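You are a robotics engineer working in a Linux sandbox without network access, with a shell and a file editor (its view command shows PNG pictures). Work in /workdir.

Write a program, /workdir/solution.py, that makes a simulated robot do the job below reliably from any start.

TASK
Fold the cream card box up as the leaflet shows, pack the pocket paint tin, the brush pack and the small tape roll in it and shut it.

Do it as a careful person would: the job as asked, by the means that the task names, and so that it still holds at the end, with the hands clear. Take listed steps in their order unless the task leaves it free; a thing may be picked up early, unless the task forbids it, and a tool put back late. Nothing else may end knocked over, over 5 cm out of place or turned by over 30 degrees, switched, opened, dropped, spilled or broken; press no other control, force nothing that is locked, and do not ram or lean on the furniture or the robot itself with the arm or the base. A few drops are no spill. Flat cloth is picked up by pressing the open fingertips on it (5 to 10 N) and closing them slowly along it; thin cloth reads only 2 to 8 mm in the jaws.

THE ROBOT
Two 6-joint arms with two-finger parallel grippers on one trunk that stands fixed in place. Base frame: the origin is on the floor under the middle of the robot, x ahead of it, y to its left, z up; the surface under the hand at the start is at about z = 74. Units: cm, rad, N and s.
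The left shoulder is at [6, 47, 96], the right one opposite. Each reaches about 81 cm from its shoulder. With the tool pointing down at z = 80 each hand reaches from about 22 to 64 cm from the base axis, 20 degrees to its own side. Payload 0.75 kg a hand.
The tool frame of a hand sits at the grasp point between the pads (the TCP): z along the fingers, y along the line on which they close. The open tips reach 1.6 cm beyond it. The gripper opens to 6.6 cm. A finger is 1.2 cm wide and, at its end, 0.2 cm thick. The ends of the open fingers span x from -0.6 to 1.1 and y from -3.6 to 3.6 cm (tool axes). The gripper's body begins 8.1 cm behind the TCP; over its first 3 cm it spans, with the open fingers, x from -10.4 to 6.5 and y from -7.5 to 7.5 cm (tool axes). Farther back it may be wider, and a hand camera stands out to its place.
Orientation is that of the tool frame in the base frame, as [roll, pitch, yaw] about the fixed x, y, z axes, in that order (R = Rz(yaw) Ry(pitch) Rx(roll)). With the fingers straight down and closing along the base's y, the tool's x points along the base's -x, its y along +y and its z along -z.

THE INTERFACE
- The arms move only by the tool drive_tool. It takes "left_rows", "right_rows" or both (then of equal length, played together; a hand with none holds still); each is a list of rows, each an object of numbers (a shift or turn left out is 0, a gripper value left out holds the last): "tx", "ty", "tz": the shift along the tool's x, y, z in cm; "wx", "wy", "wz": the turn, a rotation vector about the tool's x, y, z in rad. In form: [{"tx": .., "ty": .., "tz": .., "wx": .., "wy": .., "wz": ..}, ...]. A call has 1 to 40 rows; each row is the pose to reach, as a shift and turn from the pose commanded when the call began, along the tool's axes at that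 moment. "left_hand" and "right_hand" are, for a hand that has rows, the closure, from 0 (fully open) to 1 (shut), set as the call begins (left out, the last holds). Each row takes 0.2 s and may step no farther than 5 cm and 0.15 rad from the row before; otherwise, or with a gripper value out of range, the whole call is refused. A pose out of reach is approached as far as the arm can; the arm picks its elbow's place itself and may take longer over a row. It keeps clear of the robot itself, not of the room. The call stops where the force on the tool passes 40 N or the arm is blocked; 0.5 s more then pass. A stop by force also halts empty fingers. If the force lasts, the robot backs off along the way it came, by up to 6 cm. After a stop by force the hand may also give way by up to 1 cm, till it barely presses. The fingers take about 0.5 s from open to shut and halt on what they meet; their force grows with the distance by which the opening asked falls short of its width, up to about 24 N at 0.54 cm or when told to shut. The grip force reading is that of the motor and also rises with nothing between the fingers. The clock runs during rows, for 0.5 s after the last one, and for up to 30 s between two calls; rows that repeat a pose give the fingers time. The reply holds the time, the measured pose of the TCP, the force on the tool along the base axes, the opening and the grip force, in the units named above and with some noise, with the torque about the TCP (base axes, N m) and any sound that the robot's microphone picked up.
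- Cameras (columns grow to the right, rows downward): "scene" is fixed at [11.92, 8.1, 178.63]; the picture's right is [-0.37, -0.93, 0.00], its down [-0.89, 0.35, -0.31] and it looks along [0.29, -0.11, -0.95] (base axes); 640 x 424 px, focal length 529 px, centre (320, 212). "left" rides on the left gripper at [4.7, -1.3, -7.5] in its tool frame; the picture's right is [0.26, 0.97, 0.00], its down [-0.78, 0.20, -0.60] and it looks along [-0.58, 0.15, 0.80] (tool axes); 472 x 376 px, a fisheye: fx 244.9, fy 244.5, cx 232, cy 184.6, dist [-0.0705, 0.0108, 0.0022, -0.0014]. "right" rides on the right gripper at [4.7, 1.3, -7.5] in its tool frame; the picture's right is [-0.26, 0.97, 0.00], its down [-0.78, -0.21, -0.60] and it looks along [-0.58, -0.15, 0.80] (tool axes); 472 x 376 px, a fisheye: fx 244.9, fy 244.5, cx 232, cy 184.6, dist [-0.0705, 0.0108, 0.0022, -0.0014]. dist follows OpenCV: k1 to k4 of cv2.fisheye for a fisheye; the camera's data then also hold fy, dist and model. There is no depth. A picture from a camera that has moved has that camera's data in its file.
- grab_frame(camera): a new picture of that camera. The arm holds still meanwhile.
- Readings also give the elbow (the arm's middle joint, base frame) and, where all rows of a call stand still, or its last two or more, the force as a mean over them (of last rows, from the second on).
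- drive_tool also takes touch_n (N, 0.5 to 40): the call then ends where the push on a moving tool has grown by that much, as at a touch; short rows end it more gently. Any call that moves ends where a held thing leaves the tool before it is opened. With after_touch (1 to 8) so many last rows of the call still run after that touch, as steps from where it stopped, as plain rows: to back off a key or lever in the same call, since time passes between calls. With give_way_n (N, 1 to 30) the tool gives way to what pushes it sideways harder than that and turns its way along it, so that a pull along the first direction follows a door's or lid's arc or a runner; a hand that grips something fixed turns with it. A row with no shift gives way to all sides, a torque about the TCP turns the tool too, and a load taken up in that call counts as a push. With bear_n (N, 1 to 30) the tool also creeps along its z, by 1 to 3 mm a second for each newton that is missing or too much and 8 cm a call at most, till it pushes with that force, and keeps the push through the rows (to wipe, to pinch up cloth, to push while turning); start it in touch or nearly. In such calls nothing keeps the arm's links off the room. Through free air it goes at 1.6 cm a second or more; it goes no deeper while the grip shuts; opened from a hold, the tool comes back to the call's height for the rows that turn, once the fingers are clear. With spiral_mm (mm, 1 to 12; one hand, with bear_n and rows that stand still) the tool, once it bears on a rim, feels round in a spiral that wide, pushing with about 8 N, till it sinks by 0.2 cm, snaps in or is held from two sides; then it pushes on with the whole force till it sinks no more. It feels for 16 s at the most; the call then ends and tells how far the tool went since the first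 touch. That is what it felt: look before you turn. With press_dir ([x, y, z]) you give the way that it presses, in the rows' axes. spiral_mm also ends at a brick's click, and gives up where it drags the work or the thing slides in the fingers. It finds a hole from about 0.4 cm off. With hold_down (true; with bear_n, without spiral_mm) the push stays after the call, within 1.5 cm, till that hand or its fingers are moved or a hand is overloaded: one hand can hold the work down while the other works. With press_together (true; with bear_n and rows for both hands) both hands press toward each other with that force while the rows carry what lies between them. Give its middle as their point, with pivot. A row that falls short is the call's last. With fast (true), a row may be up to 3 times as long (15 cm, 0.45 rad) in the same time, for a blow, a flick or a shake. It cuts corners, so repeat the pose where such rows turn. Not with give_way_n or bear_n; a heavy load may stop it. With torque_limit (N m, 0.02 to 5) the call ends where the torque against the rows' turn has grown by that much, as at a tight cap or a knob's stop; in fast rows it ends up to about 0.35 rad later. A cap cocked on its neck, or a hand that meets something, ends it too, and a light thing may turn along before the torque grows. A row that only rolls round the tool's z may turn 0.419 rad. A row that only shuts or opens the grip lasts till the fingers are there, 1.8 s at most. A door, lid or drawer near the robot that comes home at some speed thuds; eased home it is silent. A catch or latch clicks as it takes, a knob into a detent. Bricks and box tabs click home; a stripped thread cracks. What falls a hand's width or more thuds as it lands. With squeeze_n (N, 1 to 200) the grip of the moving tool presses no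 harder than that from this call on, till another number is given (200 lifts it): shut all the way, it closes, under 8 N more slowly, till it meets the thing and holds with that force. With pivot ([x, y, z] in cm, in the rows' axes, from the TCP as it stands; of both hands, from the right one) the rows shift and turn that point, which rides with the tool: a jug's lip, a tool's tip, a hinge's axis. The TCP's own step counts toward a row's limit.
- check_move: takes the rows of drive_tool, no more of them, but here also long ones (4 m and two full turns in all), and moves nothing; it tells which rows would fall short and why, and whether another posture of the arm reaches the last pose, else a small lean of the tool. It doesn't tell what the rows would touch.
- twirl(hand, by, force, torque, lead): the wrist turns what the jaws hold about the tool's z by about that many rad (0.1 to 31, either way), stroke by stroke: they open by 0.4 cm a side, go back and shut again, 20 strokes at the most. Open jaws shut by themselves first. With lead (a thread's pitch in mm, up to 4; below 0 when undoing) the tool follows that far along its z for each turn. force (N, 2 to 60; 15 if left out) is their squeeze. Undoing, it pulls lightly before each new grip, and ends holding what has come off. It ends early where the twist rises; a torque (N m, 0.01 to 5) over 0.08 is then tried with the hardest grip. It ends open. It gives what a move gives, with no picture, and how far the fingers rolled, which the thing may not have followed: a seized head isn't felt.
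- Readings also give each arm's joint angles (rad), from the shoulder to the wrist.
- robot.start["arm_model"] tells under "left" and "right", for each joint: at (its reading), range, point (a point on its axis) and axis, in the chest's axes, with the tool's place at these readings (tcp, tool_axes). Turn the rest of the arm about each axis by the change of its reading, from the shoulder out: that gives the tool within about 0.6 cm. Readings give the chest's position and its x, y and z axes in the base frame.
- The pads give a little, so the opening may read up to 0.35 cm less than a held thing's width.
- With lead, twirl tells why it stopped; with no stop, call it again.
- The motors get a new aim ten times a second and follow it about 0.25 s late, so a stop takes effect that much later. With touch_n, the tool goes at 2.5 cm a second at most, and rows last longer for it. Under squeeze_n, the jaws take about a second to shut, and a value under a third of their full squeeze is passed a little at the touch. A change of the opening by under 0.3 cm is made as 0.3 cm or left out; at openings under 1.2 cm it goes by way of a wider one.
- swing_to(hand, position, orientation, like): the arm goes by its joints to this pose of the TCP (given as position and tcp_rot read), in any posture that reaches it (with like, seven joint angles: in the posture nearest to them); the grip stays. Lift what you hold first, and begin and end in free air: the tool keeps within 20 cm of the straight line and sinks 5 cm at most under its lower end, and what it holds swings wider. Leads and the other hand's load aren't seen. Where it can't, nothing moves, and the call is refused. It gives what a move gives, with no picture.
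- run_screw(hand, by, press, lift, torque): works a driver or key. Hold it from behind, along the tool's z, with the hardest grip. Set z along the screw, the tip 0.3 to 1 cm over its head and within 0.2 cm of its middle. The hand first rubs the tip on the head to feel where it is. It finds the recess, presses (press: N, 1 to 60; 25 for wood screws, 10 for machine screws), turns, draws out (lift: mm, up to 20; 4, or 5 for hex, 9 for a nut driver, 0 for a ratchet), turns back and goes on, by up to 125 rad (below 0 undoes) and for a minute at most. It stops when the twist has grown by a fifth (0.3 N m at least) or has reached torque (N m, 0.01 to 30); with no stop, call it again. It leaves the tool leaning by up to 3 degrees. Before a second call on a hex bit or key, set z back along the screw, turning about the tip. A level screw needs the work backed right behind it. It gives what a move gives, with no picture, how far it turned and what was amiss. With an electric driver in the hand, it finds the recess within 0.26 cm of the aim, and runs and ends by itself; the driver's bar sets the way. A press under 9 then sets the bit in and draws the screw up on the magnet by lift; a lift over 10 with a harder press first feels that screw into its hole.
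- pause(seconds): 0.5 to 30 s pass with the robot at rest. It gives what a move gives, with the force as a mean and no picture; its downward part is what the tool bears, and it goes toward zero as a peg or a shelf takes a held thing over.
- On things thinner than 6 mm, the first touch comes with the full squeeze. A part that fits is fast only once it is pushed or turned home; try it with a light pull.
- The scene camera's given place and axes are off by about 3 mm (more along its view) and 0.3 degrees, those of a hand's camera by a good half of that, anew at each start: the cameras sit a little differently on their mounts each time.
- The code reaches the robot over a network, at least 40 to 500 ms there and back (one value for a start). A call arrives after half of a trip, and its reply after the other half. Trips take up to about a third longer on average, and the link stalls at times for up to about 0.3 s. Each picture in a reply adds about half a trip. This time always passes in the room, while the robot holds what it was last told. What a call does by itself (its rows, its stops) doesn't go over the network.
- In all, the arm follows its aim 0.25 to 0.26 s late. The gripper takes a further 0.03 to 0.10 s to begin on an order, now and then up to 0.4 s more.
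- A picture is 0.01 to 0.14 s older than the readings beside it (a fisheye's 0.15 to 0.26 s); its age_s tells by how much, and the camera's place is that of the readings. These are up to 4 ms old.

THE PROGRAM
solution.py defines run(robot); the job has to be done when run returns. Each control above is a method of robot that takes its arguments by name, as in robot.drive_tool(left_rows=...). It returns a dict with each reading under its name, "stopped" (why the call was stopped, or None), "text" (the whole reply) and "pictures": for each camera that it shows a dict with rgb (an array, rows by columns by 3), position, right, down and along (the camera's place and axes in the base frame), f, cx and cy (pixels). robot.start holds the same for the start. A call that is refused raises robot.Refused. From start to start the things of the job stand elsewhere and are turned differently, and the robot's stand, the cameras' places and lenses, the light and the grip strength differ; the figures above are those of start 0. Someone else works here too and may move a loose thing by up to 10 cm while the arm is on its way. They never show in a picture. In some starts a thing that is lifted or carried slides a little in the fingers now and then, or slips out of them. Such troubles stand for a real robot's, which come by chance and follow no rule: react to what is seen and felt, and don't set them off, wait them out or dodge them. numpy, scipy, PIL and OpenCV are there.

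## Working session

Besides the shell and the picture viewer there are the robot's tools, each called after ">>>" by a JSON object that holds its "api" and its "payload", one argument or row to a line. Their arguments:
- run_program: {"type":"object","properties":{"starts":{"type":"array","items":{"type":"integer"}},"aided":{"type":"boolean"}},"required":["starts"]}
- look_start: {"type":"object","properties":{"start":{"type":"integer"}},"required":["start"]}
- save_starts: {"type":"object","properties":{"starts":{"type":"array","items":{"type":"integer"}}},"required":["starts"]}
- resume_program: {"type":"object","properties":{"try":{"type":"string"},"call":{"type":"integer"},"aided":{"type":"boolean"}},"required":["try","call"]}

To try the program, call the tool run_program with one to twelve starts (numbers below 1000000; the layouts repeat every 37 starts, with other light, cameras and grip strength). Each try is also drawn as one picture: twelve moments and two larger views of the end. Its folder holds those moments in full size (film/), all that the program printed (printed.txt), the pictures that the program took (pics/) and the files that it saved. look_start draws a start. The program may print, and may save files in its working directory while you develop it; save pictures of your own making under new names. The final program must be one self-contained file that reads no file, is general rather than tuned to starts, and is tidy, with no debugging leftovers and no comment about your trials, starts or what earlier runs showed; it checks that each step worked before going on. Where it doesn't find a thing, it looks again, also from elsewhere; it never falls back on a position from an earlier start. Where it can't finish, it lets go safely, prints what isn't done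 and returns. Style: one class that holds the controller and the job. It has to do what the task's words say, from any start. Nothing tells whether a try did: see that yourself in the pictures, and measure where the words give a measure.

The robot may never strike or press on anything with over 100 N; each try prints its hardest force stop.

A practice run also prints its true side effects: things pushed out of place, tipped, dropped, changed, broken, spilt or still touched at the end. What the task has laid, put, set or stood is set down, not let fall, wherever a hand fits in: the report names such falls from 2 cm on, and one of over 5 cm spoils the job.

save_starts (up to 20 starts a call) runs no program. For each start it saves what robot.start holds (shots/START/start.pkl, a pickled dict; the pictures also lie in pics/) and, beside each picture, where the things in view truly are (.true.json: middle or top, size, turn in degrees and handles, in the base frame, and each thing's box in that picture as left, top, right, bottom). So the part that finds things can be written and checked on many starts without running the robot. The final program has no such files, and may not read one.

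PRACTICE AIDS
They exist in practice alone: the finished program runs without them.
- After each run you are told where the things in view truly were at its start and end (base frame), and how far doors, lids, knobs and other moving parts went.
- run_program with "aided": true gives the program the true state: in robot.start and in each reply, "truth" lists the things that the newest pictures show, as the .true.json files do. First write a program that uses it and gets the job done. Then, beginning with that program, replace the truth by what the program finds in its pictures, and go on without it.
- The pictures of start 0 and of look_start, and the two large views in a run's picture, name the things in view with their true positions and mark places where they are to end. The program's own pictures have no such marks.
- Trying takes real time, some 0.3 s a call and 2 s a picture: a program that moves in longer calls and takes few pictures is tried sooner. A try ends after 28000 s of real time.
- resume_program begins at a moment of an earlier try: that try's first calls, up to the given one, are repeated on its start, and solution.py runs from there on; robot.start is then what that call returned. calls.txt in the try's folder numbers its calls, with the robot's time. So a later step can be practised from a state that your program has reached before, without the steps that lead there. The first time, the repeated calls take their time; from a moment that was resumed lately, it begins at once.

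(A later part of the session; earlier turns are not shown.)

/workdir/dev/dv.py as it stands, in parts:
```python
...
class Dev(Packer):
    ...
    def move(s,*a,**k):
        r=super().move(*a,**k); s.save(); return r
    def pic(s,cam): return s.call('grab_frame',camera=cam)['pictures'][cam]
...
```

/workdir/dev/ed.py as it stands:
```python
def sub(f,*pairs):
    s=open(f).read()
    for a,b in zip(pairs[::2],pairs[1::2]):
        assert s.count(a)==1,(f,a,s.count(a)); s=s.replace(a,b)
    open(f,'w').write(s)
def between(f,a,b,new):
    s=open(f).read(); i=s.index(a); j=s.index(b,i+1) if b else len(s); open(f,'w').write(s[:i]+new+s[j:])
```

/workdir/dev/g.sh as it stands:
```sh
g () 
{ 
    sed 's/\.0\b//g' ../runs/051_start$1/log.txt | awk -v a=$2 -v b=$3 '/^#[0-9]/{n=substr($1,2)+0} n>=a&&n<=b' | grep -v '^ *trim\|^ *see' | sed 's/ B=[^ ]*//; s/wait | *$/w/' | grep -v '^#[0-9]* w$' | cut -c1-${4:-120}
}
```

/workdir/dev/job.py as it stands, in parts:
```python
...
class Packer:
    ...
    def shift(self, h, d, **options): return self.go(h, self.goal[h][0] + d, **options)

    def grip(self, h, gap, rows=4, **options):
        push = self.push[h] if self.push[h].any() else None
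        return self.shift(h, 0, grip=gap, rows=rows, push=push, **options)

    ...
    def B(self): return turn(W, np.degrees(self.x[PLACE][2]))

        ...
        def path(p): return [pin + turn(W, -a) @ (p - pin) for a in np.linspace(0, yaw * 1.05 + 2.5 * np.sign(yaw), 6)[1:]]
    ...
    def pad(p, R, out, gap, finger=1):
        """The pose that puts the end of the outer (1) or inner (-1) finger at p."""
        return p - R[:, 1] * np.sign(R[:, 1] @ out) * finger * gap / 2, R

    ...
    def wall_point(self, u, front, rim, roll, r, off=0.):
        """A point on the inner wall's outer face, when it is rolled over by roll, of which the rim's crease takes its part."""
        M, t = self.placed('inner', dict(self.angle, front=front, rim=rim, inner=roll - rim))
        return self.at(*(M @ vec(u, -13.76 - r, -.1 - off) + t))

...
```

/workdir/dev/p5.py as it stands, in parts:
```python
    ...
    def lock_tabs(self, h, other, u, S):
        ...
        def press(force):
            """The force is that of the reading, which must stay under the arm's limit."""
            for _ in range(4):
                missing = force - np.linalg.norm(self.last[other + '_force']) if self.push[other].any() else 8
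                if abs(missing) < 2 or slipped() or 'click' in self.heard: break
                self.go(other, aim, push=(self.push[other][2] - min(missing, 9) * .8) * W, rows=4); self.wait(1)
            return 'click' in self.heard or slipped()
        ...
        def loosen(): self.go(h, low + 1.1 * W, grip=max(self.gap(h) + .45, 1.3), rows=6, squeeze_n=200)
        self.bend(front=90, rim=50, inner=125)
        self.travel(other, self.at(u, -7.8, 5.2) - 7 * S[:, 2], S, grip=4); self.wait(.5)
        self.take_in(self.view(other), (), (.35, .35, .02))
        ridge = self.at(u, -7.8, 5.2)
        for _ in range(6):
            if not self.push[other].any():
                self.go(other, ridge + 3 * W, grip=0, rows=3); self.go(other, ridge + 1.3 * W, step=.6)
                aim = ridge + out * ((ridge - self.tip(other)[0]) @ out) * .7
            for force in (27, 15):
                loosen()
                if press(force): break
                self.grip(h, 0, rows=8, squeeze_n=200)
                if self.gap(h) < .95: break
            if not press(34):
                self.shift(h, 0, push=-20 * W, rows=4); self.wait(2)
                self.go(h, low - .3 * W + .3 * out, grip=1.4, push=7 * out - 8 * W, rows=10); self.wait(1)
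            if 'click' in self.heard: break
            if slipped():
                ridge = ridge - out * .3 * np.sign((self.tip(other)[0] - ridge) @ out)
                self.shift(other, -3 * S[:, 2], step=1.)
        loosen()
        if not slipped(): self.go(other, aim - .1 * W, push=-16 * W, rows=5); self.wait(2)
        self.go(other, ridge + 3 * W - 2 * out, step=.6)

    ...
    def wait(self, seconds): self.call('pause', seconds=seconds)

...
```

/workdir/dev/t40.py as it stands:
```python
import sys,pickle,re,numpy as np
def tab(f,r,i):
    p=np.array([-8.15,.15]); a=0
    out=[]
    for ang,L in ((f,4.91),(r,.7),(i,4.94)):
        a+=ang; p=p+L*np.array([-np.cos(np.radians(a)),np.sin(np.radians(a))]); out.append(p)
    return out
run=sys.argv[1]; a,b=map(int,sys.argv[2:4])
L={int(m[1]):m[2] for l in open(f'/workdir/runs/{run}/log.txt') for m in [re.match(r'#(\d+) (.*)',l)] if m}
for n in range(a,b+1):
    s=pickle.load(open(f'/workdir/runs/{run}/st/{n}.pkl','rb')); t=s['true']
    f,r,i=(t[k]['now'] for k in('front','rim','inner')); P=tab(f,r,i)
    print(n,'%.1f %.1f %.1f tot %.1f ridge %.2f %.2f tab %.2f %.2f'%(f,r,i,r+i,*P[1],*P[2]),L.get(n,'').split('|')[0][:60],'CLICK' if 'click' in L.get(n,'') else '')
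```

>>> {"api": "resume_program", "payload": {
  "try": "051_start7",
  "call": 524,
  "aided": true
}}

```text
start 7: the program ran to its end; ended at 1498 s after 65 calls; force stops 0; side effects: none; picture: runs/055_start7/film.png
truly, at the start (base frame, cm): cream card box middle [40.8, 24.9, 74.1], turned -16.0 degrees; pocket paint tin middle [53.0, -7.5, 74.8], turned 91.0 degrees; cream card box inside top [40.9, 25.0, 74.3], turned -16.0 degrees; brush pack middle [33.8, 0.9, 74.8], turned -158.0 degrees; small tape roll middle [37.9, -9.1, 74.9], turned 159.0 degrees; cream card box left side middle [30.2, 27.9, 74.1], turned to 0.0 degrees (shut 90.0, open 0.0); cream card box left back ear middle [33.1, 38.1, 74.1], turned to 0.0 degrees (shut 90.0, open 0.0); cream card box back wall middle [43.8, 35.1, 74.1], turned to -0.0 degrees (shut 90.0, open 0.0); cream card box inner wall middle [36.4, 9.3, 74.1], turned to 0.0 degrees (shut 90.0, open 0.0); cream card box left front ear middle [27.2, 17.6, 74.1], turned to -0.0 degrees (shut 90.0, open 0.0); cream card box left lid wing middle [37.0, 47.9, 74.1], turned to 0.0 degrees (shut 90.0, open 0.0); cream card box front wall middle [37.9, 14.6, 74.1], turned to -0.0 degrees (shut 90.0, open 0.0); cream card box lid middle [46.6, 44.8, 74.1], turned to 0.0 degrees (shut 90.0, open 0.0); cream card box wall top middle [37.1, 12.0, 74.1], turned to -0.0 degrees (shut 90.0, open 0.0); cream card box right side middle [51.5, 21.8, 74.1], turned to 0.0 degrees (shut 90.0, open 0.0); cream card box right back ear middle [54.4, 31.9, 74.1], turned to 0.0 degrees (shut 90.0, open 0.0)
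truly, at the end (base frame, cm): cream card box middle [36.6, 11.3, 74.2], turned 2.0 degrees; pocket paint tin middle [55.1, -10.5, 74.8], turned 0.0 degrees; cream card box inside top [36.6, 11.5, 74.3], turned 2.0 degrees; brush pack middle [26.8, -13.4, 74.8], turned -180.0 degrees; small tape roll middle [42.8, -12.9, 74.9], turned 165.0 degrees; cream card box wall top middle [36.9, 3.4, 79.0], turned to 92.6 degrees (shut 90.0, open 0.0); cream card box front wall middle [36.9, 3.1, 76.6], turned to 89.4 degrees (shut 90.0, open 0.0); cream card box inner wall middle [36.9, 3.8, 76.6], turned to 86.6 degrees (shut 90.0, open 0.0); cream card box left side middle [28.1, 11.0, 76.6], turned to 91.5 degrees (shut 90.0, open 0.0); cream card box left back ear middle [30.5, 18.6, 76.5], turned to 97.3 degrees (shut 90.0, open 0.0); cream card box right back ear middle [42.2, 19.1, 76.5], turned to 94.3 degrees (shut 90.0, open 0.0); cream card box right side middle [45.2, 11.6, 76.6], turned to 91.5 degrees (shut 90.0, open 0.0); cream card box back wall middle [36.3, 21.9, 74.1], turned to -0.0 degrees (shut 90.0, open 0.0); cream card box lid middle [35.9, 32.0, 74.1], turned to 0.0 degrees (shut 90.0, open 0.0); cream card box left lid wing middle [25.8, 32.0, 74.2], turned to 0.0 degrees (shut 90.0, open 0.0); cream card box right lid wing middle [46.0, 32.7, 74.2], turned to 0.2 degrees (shut 90.0, open 0.0)
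truly, parts that move: cream card box left side turns from 90 (shut) to 0 (open) degrees: 0 at the start, 0 to 91.9 on the way, 91.5 at the end; cream card box left back ear turns from 90 (shut) to 0 (open) degrees: 0 at the start, 0 to 97.6 on the way, 97.3 at the end; cream card box back wall turns from 90 (shut) to 0 (open) degrees: -0 at the start, -1.4 to -0 on the way, -0 at the end; cream card box inner wall turns from 90 (shut) to 0 (open) degrees: 0 at the start, 0 to 140.8 on the way, 86.6 at the end; cream card box left front ear turns from 90 (shut) to 0 (open) degrees: -0 at the start, -0 to 90.2 on the way, 89.6 at the end; cream card box left lid wing turns from 90 (shut) to 0 (open) degrees: 0 at the start, 0 to 0 on the way, 0 at the end; cream card box front wall turns from 90 (shut) to 0 (open) degrees: -0 at the start, -0 to 90.7 on the way, 89.4 at the end; cream card box lid turns from 90 (shut) to 0 (open) degrees: 0 at the start, -0.3 to 0.1 on the way, 0 at the end
('051_start7', 524)
N=91.5 nb=97.3 in=86.6 nf=89.6 fr=89.4 rim=92.6 F=91.5 fb=94.3 ff=89.6 fw=0.2 B=36.6,11.3,0.1/2/0
```

>>> {"api": "resume_program", "payload": {
  "try": "051_start5",
  "call": 540,
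  "aided": true
}}

```text
start 5: the program ran to its end; ended at 1405 s after 79 calls; force stops 0; side effects: none; picture: runs/056_start5/film.png
truly, at the start (base frame, cm): cream card box middle [45.4, 14.1, 74.1], turned 25.0 degrees; pocket paint tin middle [52.9, -9.8, 74.8], turned -68.0 degrees; cream card box inside top [45.3, 14.3, 74.3], turned 25.0 degrees; brush pack middle [35.3, -9.4, 74.8], turned 17.0 degrees; small tape roll middle [30.8, -16.9, 74.9], turned 177.0 degrees; cream card box left side middle [35.3, 9.4, 74.1], turned to 0.0 degrees (shut 90.0, open 0.0); cream card box left back ear middle [30.8, 19.0, 74.1], turned to 0.0 degrees (shut 90.0, open 0.0); cream card box back wall middle [40.9, 23.8, 74.1], turned to -0.0 degrees (shut 90.0, open 0.0); cream card box left front ear middle [39.8, -0.3, 74.1], turned to -0.0 degrees (shut 90.0, open 0.0); cream card box left lid wing middle [27.3, 28.9, 74.1], turned to 0.0 degrees (shut 90.0, open 0.0); cream card box front wall middle [49.8, 4.5, 74.1], turned to -0.0 degrees (shut 90.0, open 0.0); cream card box wall top middle [51.0, 2.0, 74.1], turned to -0.0 degrees (shut 90.0, open 0.0); cream card box lid middle [36.6, 32.9, 74.1], turned to 0.0 degrees (shut 90.0, open 0.0); cream card box inner wall middle [52.2, -0.5, 74.1], turned to 0.0 degrees (shut 90.0, open 0.0); cream card box right side middle [55.4, 18.8, 74.1], turned to 0.0 degrees (shut 90.0, open 0.0); cream card box right back ear middle [51.0, 28.4, 74.1], turned to 0.0 degrees (shut 90.0, open 0.0)
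truly, at the end (base frame, cm): cream card box middle [38.0, 7.7, 74.2], turned 4.0 degrees; pocket paint tin middle [57.1, -13.8, 74.8], turned 179.0 degrees; cream card box inside top [38.0, 7.9, 74.3], turned 4.0 degrees; brush pack middle [40.1, -19.1, 74.8], turned 0.0 degrees; small tape roll middle [30.8, -16.9, 74.9], turned 177.0 degrees; cream card box wall top middle [38.6, -0.1, 79.0], turned to 92.4 degrees (shut 90.0, open 0.0); cream card box front wall middle [38.7, -0.5, 76.6], turned to 89.4 degrees (shut 90.0, open 0.0); cream card box inner wall middle [38.6, 0.2, 76.6], turned to 86.8 degrees (shut 90.0, open 0.0); cream card box left side middle [29.5, 7.0, 76.6], turned to 91.6 degrees (shut 90.0, open 0.0); cream card box left back ear middle [31.6, 14.9, 76.5], turned to 93.3 degrees (shut 90.0, open 0.0); cream card box right back ear middle [43.2, 15.7, 76.5], turned to 94.1 degrees (shut 90.0, open 0.0); cream card box right side middle [46.6, 8.4, 76.6], turned to 91.5 degrees (shut 90.0, open 0.0); cream card box back wall middle [37.2, 18.3, 74.1], turned to -0.0 degrees (shut 90.0, open 0.0); cream card box lid middle [36.4, 28.3, 74.1], turned to -0.0 degrees (shut 90.0, open 0.0); cream card box left lid wing middle [26.3, 27.9, 74.2], turned to 0.0 degrees (shut 90.0, open 0.0); cream card box right lid wing middle [46.4, 29.5, 74.2], turned to 0.1 degrees (shut 90.0, open 0.0)
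truly, parts that move: cream card box left side turns from 90 (shut) to 0 (open) degrees: 0 at the start, 0 to 91.9 on the way, 91.6 at the end; cream card box left back ear turns from 90 (shut) to 0 (open) degrees: 0 at the start, 0 to 93.8 on the way, 93.3 at the end; cream card box back wall turns from 90 (shut) to 0 (open) degrees: -0 at the start, -1.4 to 0.5 on the way, -0 at the end; cream card box left front ear turns from 90 (shut) to 0 (open) degrees: -0 at the start, -0 to 90.3 on the way, 89.6 at the end; cream card box left lid wing turns from 90 (shut) to 0 (open) degrees: 0 at the start, 0 to 0 on the way, 0 at the end; cream card box front wall turns from 90 (shut) to 0 (open) degrees: -0 at the start, -0 to 90.7 on the way, 89.4 at the end; cream card box wall top turns from 90 (shut) to 0 (open) degrees: -0 at the start, -0 to 94.2 on the way, 92.4 at the end; cream card box lid turns from 90 (shut) to 0 (open) degrees: 0 at the start, -0.5 to 0.6 on the way, -0 at the end
('051_start5', 540)
N=91.6 nb=93.3 nf=89.6 fr=89.4 rim=92.4 in=86.8 F=91.5 fb=94.1 fw=0.1 ff=89.6 B=38.0,7.7,0.1/4/0
```

```bash
cd /workdir/dev; python t40.py 055_start7 548 578 | cut -c1-125; echo; python t40.py 056_start5 567 606 | cut -c1-125; grep -n "see left" ../runs/05[56]*/log.txt | cut -c1-120
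```

```text
548 90.6 21.7 135.9 tot 157.6 ridge -7.83 5.71 tab -6.00 1.12  r -2.8,-7.4,2.1 e0.2,0.3,0.8 F-7,-11,13 g1.9  
549 90.6 29.1 133.4 tot 162.5 ridge -7.75 5.67 tab -6.32 0.94  r -2.7,-7.5,2.1 e0.3,0.2,0.8 F-11,-21,10 g1.7  
550 90.7 35.1 131.7 tot 166.8 ridge -7.68 5.63 tab -6.61 0.80  l 0.1,5.1,1.5 e0.1,-0.0,0.2 F-1,2,-6 g0.0  
551 90.6 53.8 123.7 tot 177.5 ridge -7.53 5.47 tab -7.37 0.53  l 7.9,-5.4,11.6 e0.1,0.1,0.3 F-13,11,0 g4.0  
552 90.6 56.6 122.3 tot 178.9 ridge -7.51 5.44 tab -7.47 0.50 wait  
553 90.6 57.1 122.0 tot 179.1 ridge -7.51 5.43 tab -7.48 0.49  pic left  
554 90.6 58.2 121.1 tot 179.3 ridge -7.50 5.42 tab -7.49 0.48  l 5.8,-7.7,8.5 e0.3,0.1,0.3 F3,-1,4 g0.0  
555 90.6 58.5 120.9 tot 179.4 ridge -7.50 5.42 tab -7.50 0.48  l 5.8,-7.8,6.9 e0.3,-0.0,0.4 F4,-2,3 g0.0  
556 90.5 47.8 124.3 tot 172.1 ridge -7.58 5.53 tab -6.95 0.63  r -3.1,-7.7,2.5 e0.2,0.5,0.1 F5,7,-6 g1.3  
557 90.5 48.9 123.7 tot 172.6 ridge -7.58 5.52 tab -6.98 0.61  l 5.7,-7.8,5.8 e0.2,-0.1,0.6 F4,-3,16 g0.0  
558 90.5 50.3 122.8 tot 173.1 ridge -7.56 5.50 tab -7.01 0.59 wait  
559 89.9 56.4 115.8 tot 172.2 ridge -7.58 5.45 tab -6.90 0.56  l 5.5,-7.8,5.6 e-0.0,-0.0,0.4 F-10,10,22 g0.0  
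560 89.7 56.9 114.1 tot 171.0 ridge -7.59 5.45 tab -6.79 0.57 wait  
561 90.5 60.7 118.8 tot 179.5 ridge -7.49 5.40 tab -7.49 0.46  r -3.2,-7.7,2.9 e0.1,0.5,0.5 F-3,-3,7 g0.8  
562 90.1 67.3 112.6 tot 179.9 ridge -7.50 5.33 tab -7.50 0.39  l 5.6,-7.8,5.5 e0.1,0.0,0.3 F10,-7,33 g0.0  
563 90.0 69.0 111.0 tot 180.0 ridge -7.50 5.31 tab -7.50 0.37 wait  
564 90.0 69.5 110.5 tot 180.0 ridge -7.49 5.31 tab -7.49 0.37  l 5.6,-7.8,5.4 e0.1,0.0,0.2 F2,-1,29 g0.0  
565 90.0 69.5 110.5 tot 180.0 ridge -7.49 5.31 tab -7.49 0.37 wait  
566 90.0 69.7 110.4 tot 180.1 ridge -7.49 5.30 tab -7.50 0.36  l 5.6,-7.7,5.5 e0.1,0.0,0.3 F-12,10,29 g0.0  
567 90.0 69.7 110.3 tot 180.0 ridge -7.49 5.30 tab -7.49 0.36 wait  
568 90.0 69.9 110.1 tot 180.0 ridge -7.49 5.30 tab -7.49 0.36  l 5.6,-7.7,5.4 e0.1,0.0,0.2 F8,-7,38 g0.0  
569 89.9 70.5 109.5 tot 180.0 ridge -7.50 5.29 tab -7.49 0.35 wait  
570 89.8 71.6 108.5 tot 180.1 ridge -7.50 5.28 tab -7.50 0.34  r -3.1,-7.8,2.5 e0.2,0.3,0.1 F1,2,26 g0.8  
571 89.5 93.2 87.3 tot 180.5 ridge -7.49 5.03 tab -7.49 0.09 wait  CLICK
572 89.7 94.8 85.6 tot 180.4 ridge -7.48 5.01 tab -7.49 0.07  r -3.7,-8.6,0.4 e-0.4,-0.1,-0.6 F1,14,13 g1.5  
573 89.7 94.8 85.6 tot 180.4 ridge -7.48 5.01 tab -7.49 0.07 wait  
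574 89.7 94.9 85.5 tot 180.4 ridge -7.48 5.00 tab -7.49 0.06  r -3.1,-7.9,2.5 e0.3,0.2,0.1 F-1,-2,-6 g1.9  
575 89.6 94.8 85.6 tot 180.4 ridge -7.49 5.01 tab -7.49 0.07  l 5.5,-7.8,5.1 e0.0,0.0,0.0 F9,-7,26 g0.0  
576 89.6 95.0 85.5 tot 180.5 ridge -7.49 5.00 tab -7.50 0.06 wait  
577 89.4 92.6 86.6 tot 179.2 ridge -7.50 5.04 tab -7.38 0.10  l 5.6,-5.7,8.4 e0.2,0.1,0.2 F13,-11,-3 g0.0  
578 89.4 92.6 86.6 tot 179.2 ridge -7.50 5.04 tab -7.38 0.10  r -3.2,-7.8,2.4 e0.1,0.4,0.0 F1,1,2 g6.6  

567 90.6 1.4 121.6 tot 123.0 ridge -8.07 5.76 tab -3.96 3.03  l 7.9,-4.5,11.0 e0.2,-0.1,0.2 F-8,6,1 g4.0  
568 90.6 1.4 121.5 tot 122.9 ridge -8.07 5.76 tab -3.95 3.03 wait  
569 90.6 57.9 121.5 tot 179.4 ridge -7.50 5.43 tab -7.50 0.49  pic left  
570 90.6 58.0 121.3 tot 179.3 ridge -7.50 5.42 tab -7.49 0.48  l 5.6,-7.8,8.3 e0.1,0.0,0.1 F-9,10,2 g0.0  
571 90.6 58.1 121.3 tot 179.4 ridge -7.50 5.42 tab -7.50 0.48  l 5.6,-7.8,6.4 e0.1,-0.0,-0.1 F-2,3,3 g0.0  
572 90.3 48.1 122.6 tot 170.7 ridge -7.60 5.52 tab -6.83 0.65  r -3.1,-7.6,2.6 e0.3,0.2,0.2 F-1,-1,-6 g1.4  
573 90.2 50.3 120.8 tot 171.1 ridge -7.59 5.51 tab -6.85 0.62  l 5.5,-8.1,5.8 e-0.0,-0.3,0.6 F-3,4,17 g0.0  
574 89.8 51.1 117.7 tot 168.8 ridge -7.62 5.50 tab -6.65 0.66 wait  
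575 89.7 53.5 115.4 tot 168.9 ridge -7.62 5.48 tab -6.64 0.64  l 5.4,-8.0,5.6 e-0.1,-0.2,0.4 F-9,9,20 g0.0  
576 89.6 54.0 114.3 tot 168.3 ridge -7.62 5.48 tab -6.59 0.65 wait  
577 89.3 60.2 108.5 tot 168.7 ridge -7.61 5.41 tab -6.58 0.58  l 5.5,-7.9,5.6 e-0.0,-0.1,0.4 F-5,6,24 g0.0  
578 89.2 61.2 107.4 tot 168.6 ridge -7.61 5.41 tab -6.57 0.58 wait  
579 89.0 73.7 96.4 tot 170.1 ridge -7.57 5.27 tab -6.63 0.42  l 5.5,-7.8,5.4 e-0.0,-0.1,0.2 F-0,1,25 g0.0  
580 88.9 74.2 95.3 tot 169.5 ridge -7.57 5.26 tab -6.58 0.42 wait  
581 89.4 70.7 103.7 tot 174.4 ridge -7.54 5.30 tab -7.01 0.39  r -3.0,-7.6,3.1 e0.4,0.3,0.7 F1,2,6 g1.0  
582 89.4 70.5 103.9 tot 174.4 ridge -7.54 5.30 tab -7.01 0.39  r -3.1,-7.7,2.9 e0.3,0.2,0.5 F-0,0,3 g1.4  
583 89.4 70.5 104.0 tot 174.5 ridge -7.54 5.30 tab -7.02 0.39  l 5.5,-7.8,5.5 e0.0,-0.1,0.3 F-3,4,15 g0.0  
584 89.4 70.4 104.0 tot 174.4 ridge -7.54 5.30 tab -7.01 0.39 wait  
585 90.0 69.1 110.9 tot 180.0 ridge -7.50 5.31 tab -7.50 0.37  r -3.2,-7.8,2.7 e0.2,0.1,0.3 F-4,-5,5 g0.8  
586 90.0 69.1 110.9 tot 180.0 ridge -7.50 5.31 tab -7.50 0.37  l 5.6,-7.9,5.5 e0.1,-0.1,0.3 F6,-5,27 g0.0  
587 90.0 69.3 110.7 tot 180.0 ridge -7.50 5.31 tab -7.50 0.37 wait  
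588 90.0 69.3 110.7 tot 180.0 ridge -7.50 5.31 tab -7.50 0.37  l 5.6,-7.9,5.5 e0.1,-0.1,0.3 F5,-4,33 g0.0  
589 90.0 69.3 110.7 tot 180.0 ridge -7.50 5.31 tab -7.50 0.37 wait  
590 90.0 69.6 110.4 tot 180.0 ridge -7.49 5.30 tab -7.49 0.36  r -3.1,-7.7,2.7 e0.3,0.1,0.3 F2,2,26 g0.8  
591 89.9 70.6 109.5 tot 180.1 ridge -7.50 5.29 tab -7.50 0.35 wait  
592 89.8 70.7 108.4 tot 179.1 ridge -7.51 5.29 tab -7.41 0.35  r -3.9,-8.5,0.3 e-0.5,-0.3,-0.7 F-2,9,13 g1.5  
593 89.8 70.8 108.4 tot 179.2 ridge -7.51 5.29 tab -7.42 0.35 wait  
594 89.7 71.4 107.3 tot 178.7 ridge -7.51 5.29 tab -7.38 0.35  r -3.0,-7.9,2.4 e0.4,-0.0,-0.0 F-1,-4,-5 g1.9  
595 89.6 71.7 107.1 tot 178.8 ridge -7.52 5.28 tab -7.38 0.35  l 5.6,-7.8,5.4 e0.1,-0.0,0.2 F1,-0,29 g0.0  
596 89.6 71.7 107.1 tot 178.8 ridge -7.52 5.28 tab -7.38 0.35 wait  
597 89.9 71.7 108.5 tot 180.2 ridge -7.49 5.28 tab -7.50 0.34  r -2.9,-7.8,2.6 e0.5,0.0,0.2 F7,7,-2 g0.8  
598 89.9 71.6 108.6 tot 180.2 ridge -7.49 5.28 tab -7.50 0.34  l 5.6,-7.8,5.4 e0.1,-0.0,0.2 F-3,4,33 g0.0  
599 89.9 71.6 108.6 tot 180.2 ridge -7.49 5.28 tab -7.50 0.34 wait  
600 89.9 72.2 108.0 tot 180.2 ridge -7.49 5.28 tab -7.50 0.34  r -3.0,-7.9,2.6 e0.4,-0.0,0.2 F15,16,12 g0.8  
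601 89.8 76.1 104.2 tot 180.3 ridge -7.49 5.23 tab -7.50 0.29 wait  
602 90.5 93.8 86.7 tot 180.5 ridge -7.41 5.01 tab -7.50 0.07  r -4.2,-8.5,0.3 e-0.8,-0.4,-0.7 F-3,10,15 g1.4  CLICK
603 90.5 93.8 86.7 tot 180.5 ridge -7.41 5.01 tab -7.50 0.07 wait  
604 90.3 94.2 86.4 tot 180.6 ridge -7.43 5.01 tab -7.50 0.07  r -3.1,-7.9,2.6 e0.3,-0.0,0.2 F2,-1,-5 g1.9  
605 90.3 94.2 86.4 tot 180.6 ridge -7.43 5.01 tab -7.50 0.07  l 5.6,-7.7,5.1 e0.1,0.1,-0.0 F-8,9,23 g0.0  
606 90.2 94.2 86.4 tot 180.6 ridge -7.43 5.01 tab -7.50 0.07 wait  
../runs/055_start7/log.txt:7:    see left 65 75 2 spread 4.9 
../runs/055_start7/log.txt:38:    see left 138 157 1 spread 5.0 
../runs/055_start7/log.txt:77:    see left 90 101 1 spread 7.6 
../runs/055_start7/log.txt:78:    see left 250 266 1 spread 2.5 
../runs/056_start5/log.txt:7:    see left 73 88 7 spread 5.6 
../runs/056_start5/log.txt:38:    see left 70 76 1 spread 5.5 
../runs/056_start5/log.txt:91:    see left 108 130 7 spread 7.4 
../runs/056_start5/log.txt:92:    see left 233 276 1 spread 2.5 
```

```bash
cd /workdir/dev; python - <<'E'
from ed import sub, between
sub('p5.py','''            for force in (27, 15):
                loosen()
                if press(force): break
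                self.grip(h, 0, rows=8, squeeze_n=200)
                if self.gap(h) < .95: break
            if not press(34):
                self.shift(h, 0, push=-20 * W, rows=4); self.wait(2)
                self.go(h, low - .3 * W + .3 * out, grip=1.4, push=7 * out - 8 * W, rows=10); self.wait(1)
            if 'click' in self.heard: break
''','''            for force in (26, 14):
                if self.gap(h) < .95: break
                loosen()
                if press(force): break
                self.grip(h, 0, rows=8, squeeze_n=200)
            if not press(33): self.shift(h, 0, push=-22 * W, rows=4); self.wait(6)
            if 'click' in self.heard: break
            self.go(h, low + .15 * out, grip=1.4, push=5 * out - 6 * W, rows=10); self.wait(1)
''','push=(self.push[other][2] - min(missing, 9) * .8) * W','push=(self.push[other][2] - min(missing, 10) * .7) * W')
E
./mk; source g.sh; ./ls_ 051_start2 | cut -c1-200; g 2 418 470 140
```

```text
/workdir/runs/051_start2
 [begin] {gauge left [0. 0. 0. 0. 0. 0.]} {gauge right [0. 0. 0. 0. 0. 0.]} [get_bearings] [fold_walls] -> B=38.2,12.1,0/18/0
99 move -> B=43.3,12.8,0.1/0/0
126 move -> B=40.3,7.7,0.1/2/0
142 move -> B=38.6,6,0.1/3/0
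157 move -> B=38.1,5,0.1/3/0
172 far -> F=94 fb=-39 ff=-39 B=38.2,4.6,0.1/5/0
219 move -> B=39.6,4.7,0.1/4/0
234 near -> N=95 nb=-41 nf=-41 B=39.3,6,0.1/5/0 [fold_ears]
279 move -> B=36,6.3,0/6/0
294 near front ear -> N=82 nb=-40 nf=88 B=35.9,6.5,0.1/6/0
314 near back ear -> N=77 nb=96 B=35.7,6.4,0.1/6/0
337 far front ear
337 move -> B=34.5,10.8,0.1/6/0 {BACK OFF the box has been brought into reach} ->
356 far front ear -> nb=95 F=81 fb=-33 ff=86 B=34.4,10.4,0.1/4/0
379 far back ear -> F=77 fb=95 B=34.2,9.9,0.1/4/0
402 move -> nf=87 B=37.4,6.3,0/4/0 [fold_front]
418 front wall -> N=78 fr=6 F=78 in=50 fb=90 B=38.5,6.7,0.1/5/0
458 front wall -> fr=7 in=56 B=38.4,6.5,0.1/5/0
484 front wall -> F=79 in=60 fb=82 B=39.1,6.7,0.1/4/0
510 front wall -> in=62 fb=77 B=38.8,6.8,0.1/4/0
536 front wall {BACK OFF stopped in row 6 (right hand): the force on the tool passed i} {gauge right [-0.05 -0.15 0.02 0.36 -0.37 -0.23]} {gauge left [ 0.22 -0.09 -0.18 -0.47 -0.74 0.07]} -> fr=5 rim=
563 front wall {BACK OFF stopped in row 6 (right hand): the force on the tool passed i} {gauge right [ 0. -0.16 0.05 0.21 -0.75 0.07]} {gauge left [ 0. -0.06 -0.16 -0.38 -0.67 0.18]} -> B=39.4,6.5,0.1
590 front wall {BACK OFF stopped in row 6 (right hand): the force on the tool passed i} {gauge right [ 0.03 -0.11 -0.02 0.36 -0.65 -0.05]} {gauge left [ 0.08 -0.19 -0.26 -0.25 -0.66 0.07]} -> B=39.7,6
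617 move -> in=62 B=37.7,6.4,0.1/9/0
632 front wall {BACK OFF stopped in row 6 (right hand): the force on the tool passed i} {gauge right [-0.04 0.04 -0.12 0.5 -0.83 0.18]} {gauge left [-0.06 -0.05 -0.26 -0.54 -0.85 -0.16]} -> in=63 B=38
659 front wall -> fr=8 in=79 B=37.8,6.5,0/11/0
685 front wall -> in=81 B=37.7,6.4,0.1/11/0 {FAILED folding the front wall} {BACK OFF folding the front wall}
#418  pic left | 
    vis survey [0.5 0.2 0.1] 
    STATE N=77 nb=95 nf=87 F=77 fb=95 ff=86
    ##### fold_front
    at 418
    == folding the front wall
    team right 0 16 (0, 5.5) lean [-0.03  0.21  0.98]
    inner 0 0 [10]
#419  l -0.4,6.9,7.6 e-0.2,-0.2,-0 F-0,-0,3 g4 | 
#421  pic left | 
    vis look [ 0.5  0.1 -0.3] 
#422  l -0.4,7.1,7.9 e-0.1,-0.1,0.3 F6,-8,-3 g0 | 
#423  l -0,5.7,2.5 e-0,0.2,0.1 F-5,6,2 g0 | 
#424  l 0,5.6,1.3 e0,0.1,0.1 F-5,6,3 g0 | 
#425  l -0.1,5.5,0.5 e-0.1,-0,0.1 F-4,6,8 g0 |
#426  l -0,5.4,0.5 e-0,-0.1,0 F0,0,24 g0 | 
#427  l -0,5.4,0.5 e-0,-0.1,0 F-6,13,27 g0 | 
#428  r -0.1,-17.2,7.6 e-0.1,-0.1,0.1 F-7,-6,2 g6.6 |
#430  pic right | 
    vis look [0.6 0.3 0.3] 
#431  r -0,-16,1.8 e-0.1,-0.1,-0.1 F-7,-7,4 g6.6 |
#432  r -0.2,-16.1,0.5 e-0.2,-0.3,-0.1 F-10,-10,15 g6.6 | 
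#433  r -0.1,-15.5,0.5 e-0.1,-0.3,-0 F-9,-18,12 g6.6 | 
#434  r -0,-15.4,0.5 e-0,-0.2,-0 F-11,-29,14 g6.6 | 
#435  r 0,-15.3,1.4 e0.1,-0.2,-0.8 F-5,-23,-5 g6.6 | fr=4 rim=2 in=1
#436 wait | fr=-0 rim=8 in=9
#437  r 0.4,-14.5,3.4 e0.5,0.2,0.4 F-5,-19,-0 g6.6 | rim=15 in=20
#438 wait | rim=14 in=30
#439  r 0.3,-13.2,5 e0.4,0.7,1.1 F-2,-8,-2 g6.6 | fr=2 in=42
#440 wait | fr=1 rim=-1 in=16
#441  r -0.1,-16.4,3.5 e0,0.1,-0 F9,8,-5 g6.6 |
#442  r 0,-17.1,7.5 e0,0.1,-0.1 F1,3,-4 g6.6 | 
#444  pic right | 
    vis look [0.5 0.4 0.1] in=16-1 
#445  r -0.1,-17.9,0.9 e-0.1,-0.2,-0.2 F-0,-1,4 g3.3 | 
#446  r 0.4,-14.2,3.2 e0.4,-0.4,0.1 F-7,-13,4 g3.4 | fr=6 rim=13 in=44
#447  r 0.3,-12,3.1 e0.3,-0.6,-0.2 F-6,-14,5 g3.4 | fr=3 in=86
#448 wait | rim=12 in=90
#449  r 0,-3.7,6.6 e-0,-0.1,-0 F-9,-13,2 g3.3 | fr=6 rim=-0 in=50
#451  r -0,-11.4,7 e-0.1,0.1,-0.2 F9,10,-2 g3.3 | 
#452  r -0.1,-13.3,10.1 e-0.1,0.2,-0.1 F9,9,-3 g3.3 | 
#453  r -10.6,-24.1,16.9 e-0.1,0,-0.1 F6,7,-2 g3.3 |
#454  r -10.6,-24.1,16.9 e-0.1,0,-0.1 F2,4,-2 g6.6 | 
#455  l -0.4,5.6,1.4 e-0.2,0.1,-0 F2,-5,-6 g0 |
#456 SURVEY l -2.6,0.3,24.7 e0.2,-0.2,-0.3 F-7,13,-6 g6.6 | N=78 F=78 fb=90
#458  pic left | 
    vis survey [0.5 0.2 0. ] fr=6-5 N=78+1 F=78-1 
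    STATE N=78 nb=95 fr=6 nf=87 F=78 in=50 fb=90 ff=86
    == folding the front wall
    team right 0 16 (0, 5.5) lean [-0.03  0.21  0.98]
    inner 0 0 [10]
#459  l -0.3,6.8,7.6 e-0.1,-0.2,0 F1,-2,4 g4 | 
#461  pic left | 
    vis look [ 0.5  0.1 -0.5] fr=6-5 
#462  l -0.3,7.1,7.7 e0,-0.1,0.1 F6,-8,-3 g0 | 
#463  l 0.1,5.5,2.5 e0.1,-0,0.1 F-5,6,3 g0 | 
#464  l -0,5.7,1.3 e-0,0.2,0.1 F2,-1,4 g0 | 
#465  l -0.1,5.8,0.5 e-0.1,0.3,0 F-0,2,9 g0 |
#466  l -0.1,5.8,0.4 e-0.1,0.3,0 F4,-1,28 g0 | 
#467  l -0.1,5.8,0.5 e-0.1,0.3,0 F1,7,28 g0 | 
#468  r -0.1,-17.1,7.6 e-0,0,0 F-7,-6,2 g6.6 |
#470  pic right | 
    vis look [ 0.5  0.2 -0.5] fr=6-5 
```

```bash
cd /workdir/dev; source g.sh; g 5 486 494 140; g 2 470 478 140; grep -h "^ *inner " ../runs/051_start*/log.txt | sort | uniq -c; for s in 1 3 5 7 10 16 18; do grep -A45 "^ *inner " ../runs/051_start$s/log.txt | grep -B3 -A1 "fr=\(8\|9\)[0-9]" | head -5 | cut -c1-120; echo; done
```

```text
#487  pic right | 
    vis look [-0.   0.4  0.6] in=18-1 
#488  r 0.2,-17.6,1.1 e0.2,0.2,0.1 F1,2,3 g3.3 | 
#489  r 0.4,-13.8,3.2 e0.4,0,0.1 F-7,-12,3 g3.3 | fr=10 rim=12 in=43
#490  r 0.5,-12.1,3 e0.4,-0.7,-0.3 F-8,-18,3 g3.4 | fr=9 rim=14 in=75
#491 wait | fr=8 in=83
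#492  r 0.4,-3.7,6.9 e0.4,-0.1,0.2 F-9,-15,3 g3.3 | N=77 nf=98 fr=92 rim=7 in=66 F=76 ff=97
#494  r 0.1,-11.3,7.3 e-0,0.2,0.1 F8,10,-3 g3.3 | nf=86 fr=51 rim=2 in=44 ff=84
#470  pic right | 
    vis look [ 0.5  0.2 -0.5] fr=6-5 
#471  r -0,-17.9,1.4 e-0,-0.1,0.3 F1,0,5 g3.3 | fr=0 rim=-3 in=29
#472  r -0,-13.8,3.2 e-0,0.1,0.1 F-5,-8,2 g3.3 | fr=8 rim=2 in=58
#473  r -0,-11.7,3.1 e0,-0.3,-0.2 F-9,-13,5 g3.3 | fr=4 rim=8 in=98
#474 wait | in=100
#475  r 0.1,-3.6,6.4 e0.1,-0,-0.2 F-10,-14,0 g3.3 | fr=7 rim=-0 in=56
#477  r -0.2,-11.5,7 e-0.2,-0,-0.2 F9,10,-3 g3.3 | 
#478  r -0.2,-13.4,9.9 e-0.2,0.1,-0.2 F8,10,-2 g3.3 |
      3     inner -2 -2.0 [10]
     14     inner 0 0.0 [10]
#410  r 0.3,-14.2,3.3 e0.3,-0.3,0.2 F-6,-13,3 g3.4 | in=40.0 rim=11.0 fr=6.0
#411  r 0.2,-12.2,3.0 e0.1,-0.7,-0.3 F-7,-15,3 g3.4 | in=66.0 rim=13.0
#412 wait | in=70.0 fr=5.0
#413  r 0.4,-4.1,6.9 e0.3,-0.5,0.3 F-9,-16,5 g3.4 | in=59.0 rim=8.0 nf=93.0 fr=91.0 F=77.0 ff=92.0
#414 wait | rim=10.0 nf=97.0 fr=92.0 ff=97.0

#514  r 0.4,-14.2,3.1 e0.3,-0.4,0.0 F-6,-12,3 g3.4 | fr=7.0 rim=12.0 in=40.0 B=37.5,6.3,0.0/4/0
#515  r 0.3,-12.4,2.9 e0.2,-1.0,-0.4 F-9,-19,4 g3.4 | fr=8.0 rim=14.0 in=64.0
#516 wait | in=67.0
#517  r 0.4,-4.0,6.8 e0.4,-0.5,0.1 F-9,-17,4 g3.3 | nf=109.0 fr=95.0 rim=10.0 in=58.0 ff=112.0
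#518 wait | 

#489  r 0.4,-13.8,3.2 e0.4,0.0,0.1 F-7,-12,3 g3.3 | fr=10.0 rim=12.0 in=43.0 B=37.9,7.6,0.0/4/0
#490  r 0.5,-12.1,3.0 e0.4,-0.7,-0.3 F-8,-18,3 g3.4 | fr=9.0 rim=14.0 in=75.0
#491 wait | fr=8.0 in=83.0
#492  r 0.4,-3.7,6.9 e0.4,-0.1,0.2 F-9,-15,3 g3.3 | N=77.0 nf=98.0 fr=92.0 rim=7.0 in=66.0 F=76.0 ff=97.0 B=37.8,7.5,0.0
#493 wait | 

#473  r -1.6,-14.1,3.3 e0.3,-0.2,0.2 F-6,-15,3 g3.4 | in=46.0 fr=2.0 rim=12.0
#474  r -1.8,-11.9,3.1 e0.2,-0.5,-0.2 F-5,-17,4 g3.4 | in=79.0 rim=13.0
#475 wait | in=82.0 fr=3.0 rim=12.0
#476  r -1.7,-3.7,6.8 e0.3,-0.2,0.2 F-8,-19,3 g3.4 | in=67.0 nf=95.0 fr=91.0 rim=7.0 ff=93.0
#477 wait | 

#544  r 0.2,-14.2,3.1 e0.2,-0.3,-0.0 F-6,-11,3 g3.3 | in=44.0 rim=11.0 fr=6.0 B=39.7,4.6,0.0/0/0
#545  r 0.2,-12.0,3.0 e0.2,-0.6,-0.3 F-7,-15,4 g3.4 | in=80.0 rim=14.0 fr=4.0
#546 wait | in=83.0 rim=13.0
#547  r 0.2,-3.7,6.7 e0.2,-0.2,0.1 F-7,-14,2 g3.3 | in=67.0 rim=8.0 nf=97.0 fr=92.0 ff=97.0
#548 wait | 

#401  r 0.3,-14.2,3.3 e0.3,-0.3,0.2 F-6,-13,4 g3.4 | fr=4.0 rim=15.0 in=41.0
#402  r 0.3,-12.0,3.1 e0.2,-0.6,-0.2 F-8,-15,4 g3.4 | fr=2.0 rim=17.0 in=77.0
#403 wait | in=81.0
#404  r 0.2,-3.8,6.8 e0.2,-0.3,0.1 F-10,-16,3 g3.3 | fr=91.0 rim=11.0 nf=93.0 in=64.0 ff=93.0
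#405 wait | F=78.0 rim=12.0

#444  r 0.3,-14.3,3.3 e0.3,-0.4,0.2 F-7,-13,4 g3.3 | fr=4.0 rim=14.0 in=39.0 B=38.2,4.4,0.0/6/0
#445  r 0.3,-12.2,3.1 e0.2,-0.8,-0.2 F-8,-15,4 g3.4 | rim=16.0 in=65.0
#446 wait | in=68.0
#447  r 0.3,-4.0,6.8 e0.2,-0.4,0.1 F-9,-16,3 g3.3 | nf=108.0 fr=94.0 F=77.0 rim=13.0 in=56.0 ff=107.0 B=38.1,4.4,0.0/6/0
#448 wait | ff=109.0 B=38.2,4.4,0.0/6/0
```

```bash
cd /workdir/dev; cat > ../solution.py <<'E'
import sys; sys.path.insert(0,'/workdir/dev')
from dv import *
def run(robot):
    c=Dev(robot,[('051_start2',448)]); c.digits=1
    h='right'; out=-c.B[:,1]; R=c.goal[h][1]; u=0
    for front,roll,r in ((8,102,2.7),(15,96,2.7),(22,93,2.75),(30,90,2.8),(38,88,2.85),(45,86,2.9),(60,83,3)):
        c.move(h,[c.pad(c.wall_point(u,front,11,roll,r),R,out,3.3)],step=.8)
        if front in (15,30): c.pic('right'); c.pic('scene')
E
```

```text
(no output)
```

>>> {"api": "resume_program", "payload": {
  "try": "051_start2",
  "call": 448,
  "aided": true
}}

```text
start 2: the program ran to its end; ended at 1144 s after 11 calls; force stops 0; side effects: kit box is still touched; kit box inner is still touched; picture: runs/057_start2/film.png
truly, at the start (base frame, cm): cream card box middle [38.2, 12.1, 74.1], turned 18.0 degrees; pocket paint tin middle [53.0, -14.2, 74.8], turned -125.0 degrees; cream card box inside top [38.1, 12.3, 74.3], turned 18.0 degrees; brush pack middle [39.9, -17.3, 74.8], turned -121.0 degrees; small tape roll middle [27.9, -18.0, 74.9], turned -41.0 degrees; cream card box left side middle [27.6, 8.7, 74.1], turned to 0.0 degrees (shut 90.0, open 0.0); cream card box back wall middle [34.9, 22.2, 74.1], turned to -0.0 degrees (shut 90.0, open 0.0); cream card box left back ear middle [24.4, 18.7, 74.1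], turned to 0.0 degrees (shut 90.0, open 0.0); cream card box front wall middle [41.5, 2.0, 74.1], turned to -0.0 degrees (shut 90.0, open 0.0); cream card box left front ear middle [31.0, -1.6, 74.1], turned to -0.0 degrees (shut 90.0, open 0.0); cream card box right side middle [48.8, 15.6, 74.1], turned to 0.0 degrees (shut 90.0, open 0.0); cream card box wall top middle [42.4, -0.6, 74.1], turned to -0.0 degrees (shut 90.0, open 0.0); cream card box inner wall middle [43.2, -3.3, 74.1], turned to 0.0 degrees (shut 90.0, open 0.0); cream card box right back ear middle [45.5, 25.6, 74.1], turned to 0.0 degrees (shut 90.0, open 0.0); cream card box lid middle [31.8, 31.8, 74.1], turned to 0.0 degrees (shut 90.0, open 0.0); cream card box left lid wing middle [22.1, 29.0, 74.1], turned to 0.0 degrees (shut 90.0, open 0.0)
truly, at the end (base frame, cm): cream card box middle [37.8, 6.0, 74.1], turned 5.0 degrees; pocket paint tin middle [53.0, -14.2, 74.8], turned -125.0 degrees; cream card box inside top [37.8, 6.2, 74.3], turned 5.0 degrees; brush pack middle [40.0, -21.0, 74.8], turned 179.0 degrees; small tape roll middle [27.9, -18.0, 74.9], turned -41.0 degrees; cream card box inner wall middle [38.7, -3.7, 79.9], turned to 86.0 degrees (shut 90.0, open 0.0); cream card box back wall middle [36.8, 16.6, 74.1], turned to 0.0 degrees (shut 90.0, open 0.0); cream card box wall top middle [38.9, -5.5, 78.2], turned to 8.5 degrees (shut 90.0, open 0.0); cream card box right back ear middle [43.6, 14.2, 77.1], turned to 95.0 degrees (shut 90.0, open 0.0); cream card box left back ear middle [30.6, 12.9, 77.1], turned to 95.4 degrees (shut 90.0, open 0.0); cream card box front wall middle [38.7, -3.7, 76.0], turned to 49.8 degrees (shut 90.0, open 0.0); cream card box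 left front ear middle [32.2, -2.5, 77.2], turned to 87.4 degrees (shut 90.0, open 0.0); cream card box right front ear middle [44.9, -1.4, 77.2], turned to 86.3 degrees (shut 90.0, open 0.0); cream card box right side middle [47.0, 6.9, 76.6], turned to 77.2 degrees (shut 90.0, open 0.0); cream card box left side middle [28.7, 5.2, 76.6], turned to 77.4 degrees (shut 90.0, open 0.0); cream card box lid middle [35.9, 26.6, 74.2], turned to -0.0 degrees (shut 90.0, open 0.0)
truly, parts that move: cream card box left side turns from 90 (shut) to 0 (open) degrees: 0 at the start, 0 to 159.6 on the way, 77.4 at the end; cream card box back wall turns from 90 (shut) to 0 (open) degrees: -0 at the start, -0 to -0 on the way, 0 at the end; cream card box left back ear turns from 90 (shut) to 0 (open) degrees: 0 at the start, -74.4 to 163.4 on the way, 95.4 at the end; cream card box front wall turns from 90 (shut) to 0 (open) degrees: -0 at the start, -0 to 49.8 on the way, 49.8 at the end; cream card box left front ear turns from 90 (shut) to 0 (open) degrees: -0 at the start, -74.5 to 150.2 on the way, 87.4 at the end; cream card box right side turns from 90 (shut) to 0 (open) degrees: 0 at the start, 0 to 159.1 on the way, 77.2 at the end; cream card box wall top turns from 90 (shut) to 0 (open) degrees: -0 at the start, -1.1 to 15 on the way, 8.5 at the end; cream card box inner wall turns from 90 (shut) to 0 (open) degrees: 0 at the start, 0 to 90.4 on the way, 86 at the end
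('051_start2', 448)
```

```bash
cd /workdir/dev; cat ../runs/057_start2/log.txt | cut -c1-170; source g.sh; ./ls_ 051_start16 | tail -12 | cut -c1-200; g 16 644 690 130
```

```text
#449  r 0.3,-11.9,3.5 e0.3,-0.6,-0.4 F2,-2,-5 g3.3 | N=77.4 nb=95.4 fr=7.3 nf=87.4 F=77.2 rim=9.3 in=87.7 ff=86.3
#450  r 0.3,-11.8,3.9 e0.3,-0.6,-0.6 F3,-1,-5 g3.3 | fr=12.6 rim=9.0 in=84.3
#451  pic right | fr=13.0 B=37.8,6.0,0.0/5/0
#452  pic scene | fr=13.5
#453  r 0.3,-11.4,4.6 e0.3,-0.7,-0.6 F1,-5,-7 g3.3 | fr=18.3 rim=8.9 in=83.4
#454  r 0.4,-10.6,5.5 e0.3,-0.5,-0.3 F-8,-13,1 g3.3 | fr=27.9 rim=8.8 in=82.0
#455  pic right | fr=28.2
#456  pic scene | fr=28.4 in=82.1
#457  r 0.4,-10.0,6.0 e0.4,-0.6,-0.3 F-8,-13,1 g3.3 | fr=34.1 rim=8.6 in=82.0
#458  r 0.3,-9.3,6.6 e0.3,-0.7,-0.2 F-8,-13,2 g3.3 | fr=35.3 in=84.8
#459  r 0.3,-7.2,7.3 e0.3,-0.3,-0.0 F-8,-13,1 g3.3 | fr=49.8 rim=8.5 in=86.0
431 front wall -> F=92 ff=88 B=37.4,7.6,0.1/7/0
452 front wall -> fr=89 rim=92 nf=90 in=87 ff=90 B=37.5,7.3,0.1/6/0 [pack_all]
506 move -> rim=90 in=89 B=37.6,-1.3,0.1/0/0
521 packing the brush pack {gauge right [-0.17 -0.18 0.07 0.51 -0.51 0. ]} -> B=37.5,-1.4,0/0/0
548 packing the paint tin ->
577 packing the paint tin -> N=91 B=37.2,-1.5,0/-1/0
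612 packing the tape roll -> [fold_lid]
632 move -> rim=88 in=92 B=39.3,-16.9,0/0/0
644 near wing -> nw=14 B=38.9,-16.7,0/1/0
688 near wing {gauge right [-0.06 -0.08 0.98 0.03 0.05 -0. ]} -> B=38.7,-16.7,0/2/0
730 near wing {gauge right [-0.04 -0.02 1.41 -0.1 0.05 0. ]} -> B=38.5,-16.6,0/2/0
780 near wing {gauge right [-0.06 0.13 1.58 -0.1 0.05 -0.28]} -> rim=87 B=38.3,-16.6,0/3/0 {FAILED folding the near wing panel} {BACK OFF folding the near wing panel}
#644  pic right | 
    vis survey [ 0.   0.1 -0.3] 
    STATE fr=89 N=91 F=92 rim=88 nf=90 in=92 nb=94 ff=90 fb=89
    == folding the near wing panel
    team right 5 24 (np.float64(5), 22.3) lean [0.16 0.53 0.83]
    near wing 22.3 20 [10]
#645  r -9.2,-23.2,17.2 e0,0,0.2 F8,3,-0 g6.6 | 
#646  l 6.3,26.5,6.5 e0.1,0.1,-0 F-8,7,2 g4 | 
#648  pic left | 
    vis look [0.1 0.1 0. ] 
#649  l 6.4,26.3,6.5 e0.1,0,-0 F-7,5,2 g0 | 
#650  l 5,22.5,2.6 e0,0.2,0.1 F-8,7,4 g0 | 
#651  l 5.1,22.4,1.4 e0.1,0.1,0 F-8,7,4 g0 | 
#652  l 5.1,22.4,0.7 e0.1,0.1,0.1 F-7,7,8 g0 |
#653  l 5.1,22.4,0.6 e0.1,0.1,0.1 F3,0,28 g0 | 
#654  l 5,22.5,0.7 e0,0.2,0.1 F-1,5,26 g0 | 
#655  r -11.4,22,7.4 e-0.4,-0.3,-0.2 F-5,-13,1 g6.6 |
#657  pic right | 
    vis look [ 0.3 -0.  -0.2] 
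#658  r -10.2,22.1,1.7 e-0.3,-0.2,-0.2 F-4,-11,3 g6.6 | 
#659  r -10,21.9,0.5 e-0.3,-0.4,-0.1 F-4,-10,14 g6.6 | 
#660  r -9.8,22,0.4 e-0.6,-0.3,-0.1 F-14,-18,16 g6.6 | 
#661  r -9,22,0.5 e0.2,-0.3,-0 F-17,-8,12 g6.6 | 
#662  r -8.9,21.9,1.3 e-0.2,-0,-0.7 F-13,6,-6 g6.6 | nw=11
#663 wait | nw=14
#664  r -8.7,21.9,2 e-0.4,-0,-0.7 F-13,2,-6 g6.6 | nw=22
#665 wait | nw=25
#666  r -6.1,21.3,3.7 e1.5,-0.6,0.1 F-1,-2,-4 g6.6 | nw=13
#668  r -10.3,21.8,3.2 e-0.3,-0.2,-0.3 F6,15,-5 g6.6 | 
#669  r -11.5,21.5,5.3 e-0.4,-0.8,-2.3 F-1,-3,-3 g6.6 | 
#670  r -11.2,22.3,7.4 e-0.2,-0,-0.2 F1,5,-4 g6.6 | 
#672  pic right | 
    vis look [ 0.2 -0.  -0.1] nw=13-1 
#673  r -11.9,19.7,0.8 e-0.2,-0.3,-0.3 F-0,1,2 g3.3 |
#674  r -8.1,19.6,2.4 e0,-0.3,-0.2 F-6,-12,3 g3.3 | nw=14
#675  r -4.8,19.3,1.6 e-0.5,-0.7,-0.8 F-7,-13,3 g3.3 | 
    bent 152
#677  r -4.2,19.5,0.7 e-0.5,-0.5,-0.8 F-6,-9,4 g3.3 | 
    bent 178
#680  r -8.4,19.7,2.7 e-0.2,-0.3,-0.5 F7,13,-4 g3.3 | 
#681  r -9.7,-23.1,17.1 e-0.2,-0,0.1 F8,3,-1 g3.3 | 
#682  r -9.6,-23.1,17 e-0.2,-0.1,0 F1,0,4 g6.6 | 
#683  l 4.3,22.8,1.1 e-0.6,0.4,-0.4 F-3,0,-5 g0 |
#684 SURVEY l -9.4,33.1,17.4 e0.2,0.1,0.4 F7,-8,-2 g0 | 
#685  l -9.4,33,17.2 e0.2,0,0.2 F2,-1,4 g6.6 | 
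#686  r -8.9,14.6,24.5 e-0.2,-0.1,-0.3 F-7,-13,-4 g6.6 | 
#688  pic right | 
    vis survey [ 0.3 -0.1 -0.3] nw=14+0 
    STATE fr=89 N=91 F=92 rim=88 nf=90 in=92 nb=94 ff=90 fb=89 nw=14
    == folding the near wing panel
    team right 12 24 (np.float64(5), 22.3) lean [0.18 0.53 0.83]
    near wing 22.3 20 [10]
#689  r -9.7,-23.1,16.9 e-0.3,0,-0.1 F7,4,0 g6.6 | 
#690  l 6.4,26.4,6.4 e0.1,0.1,-0.1 F-9,6,3 g4 | 
```

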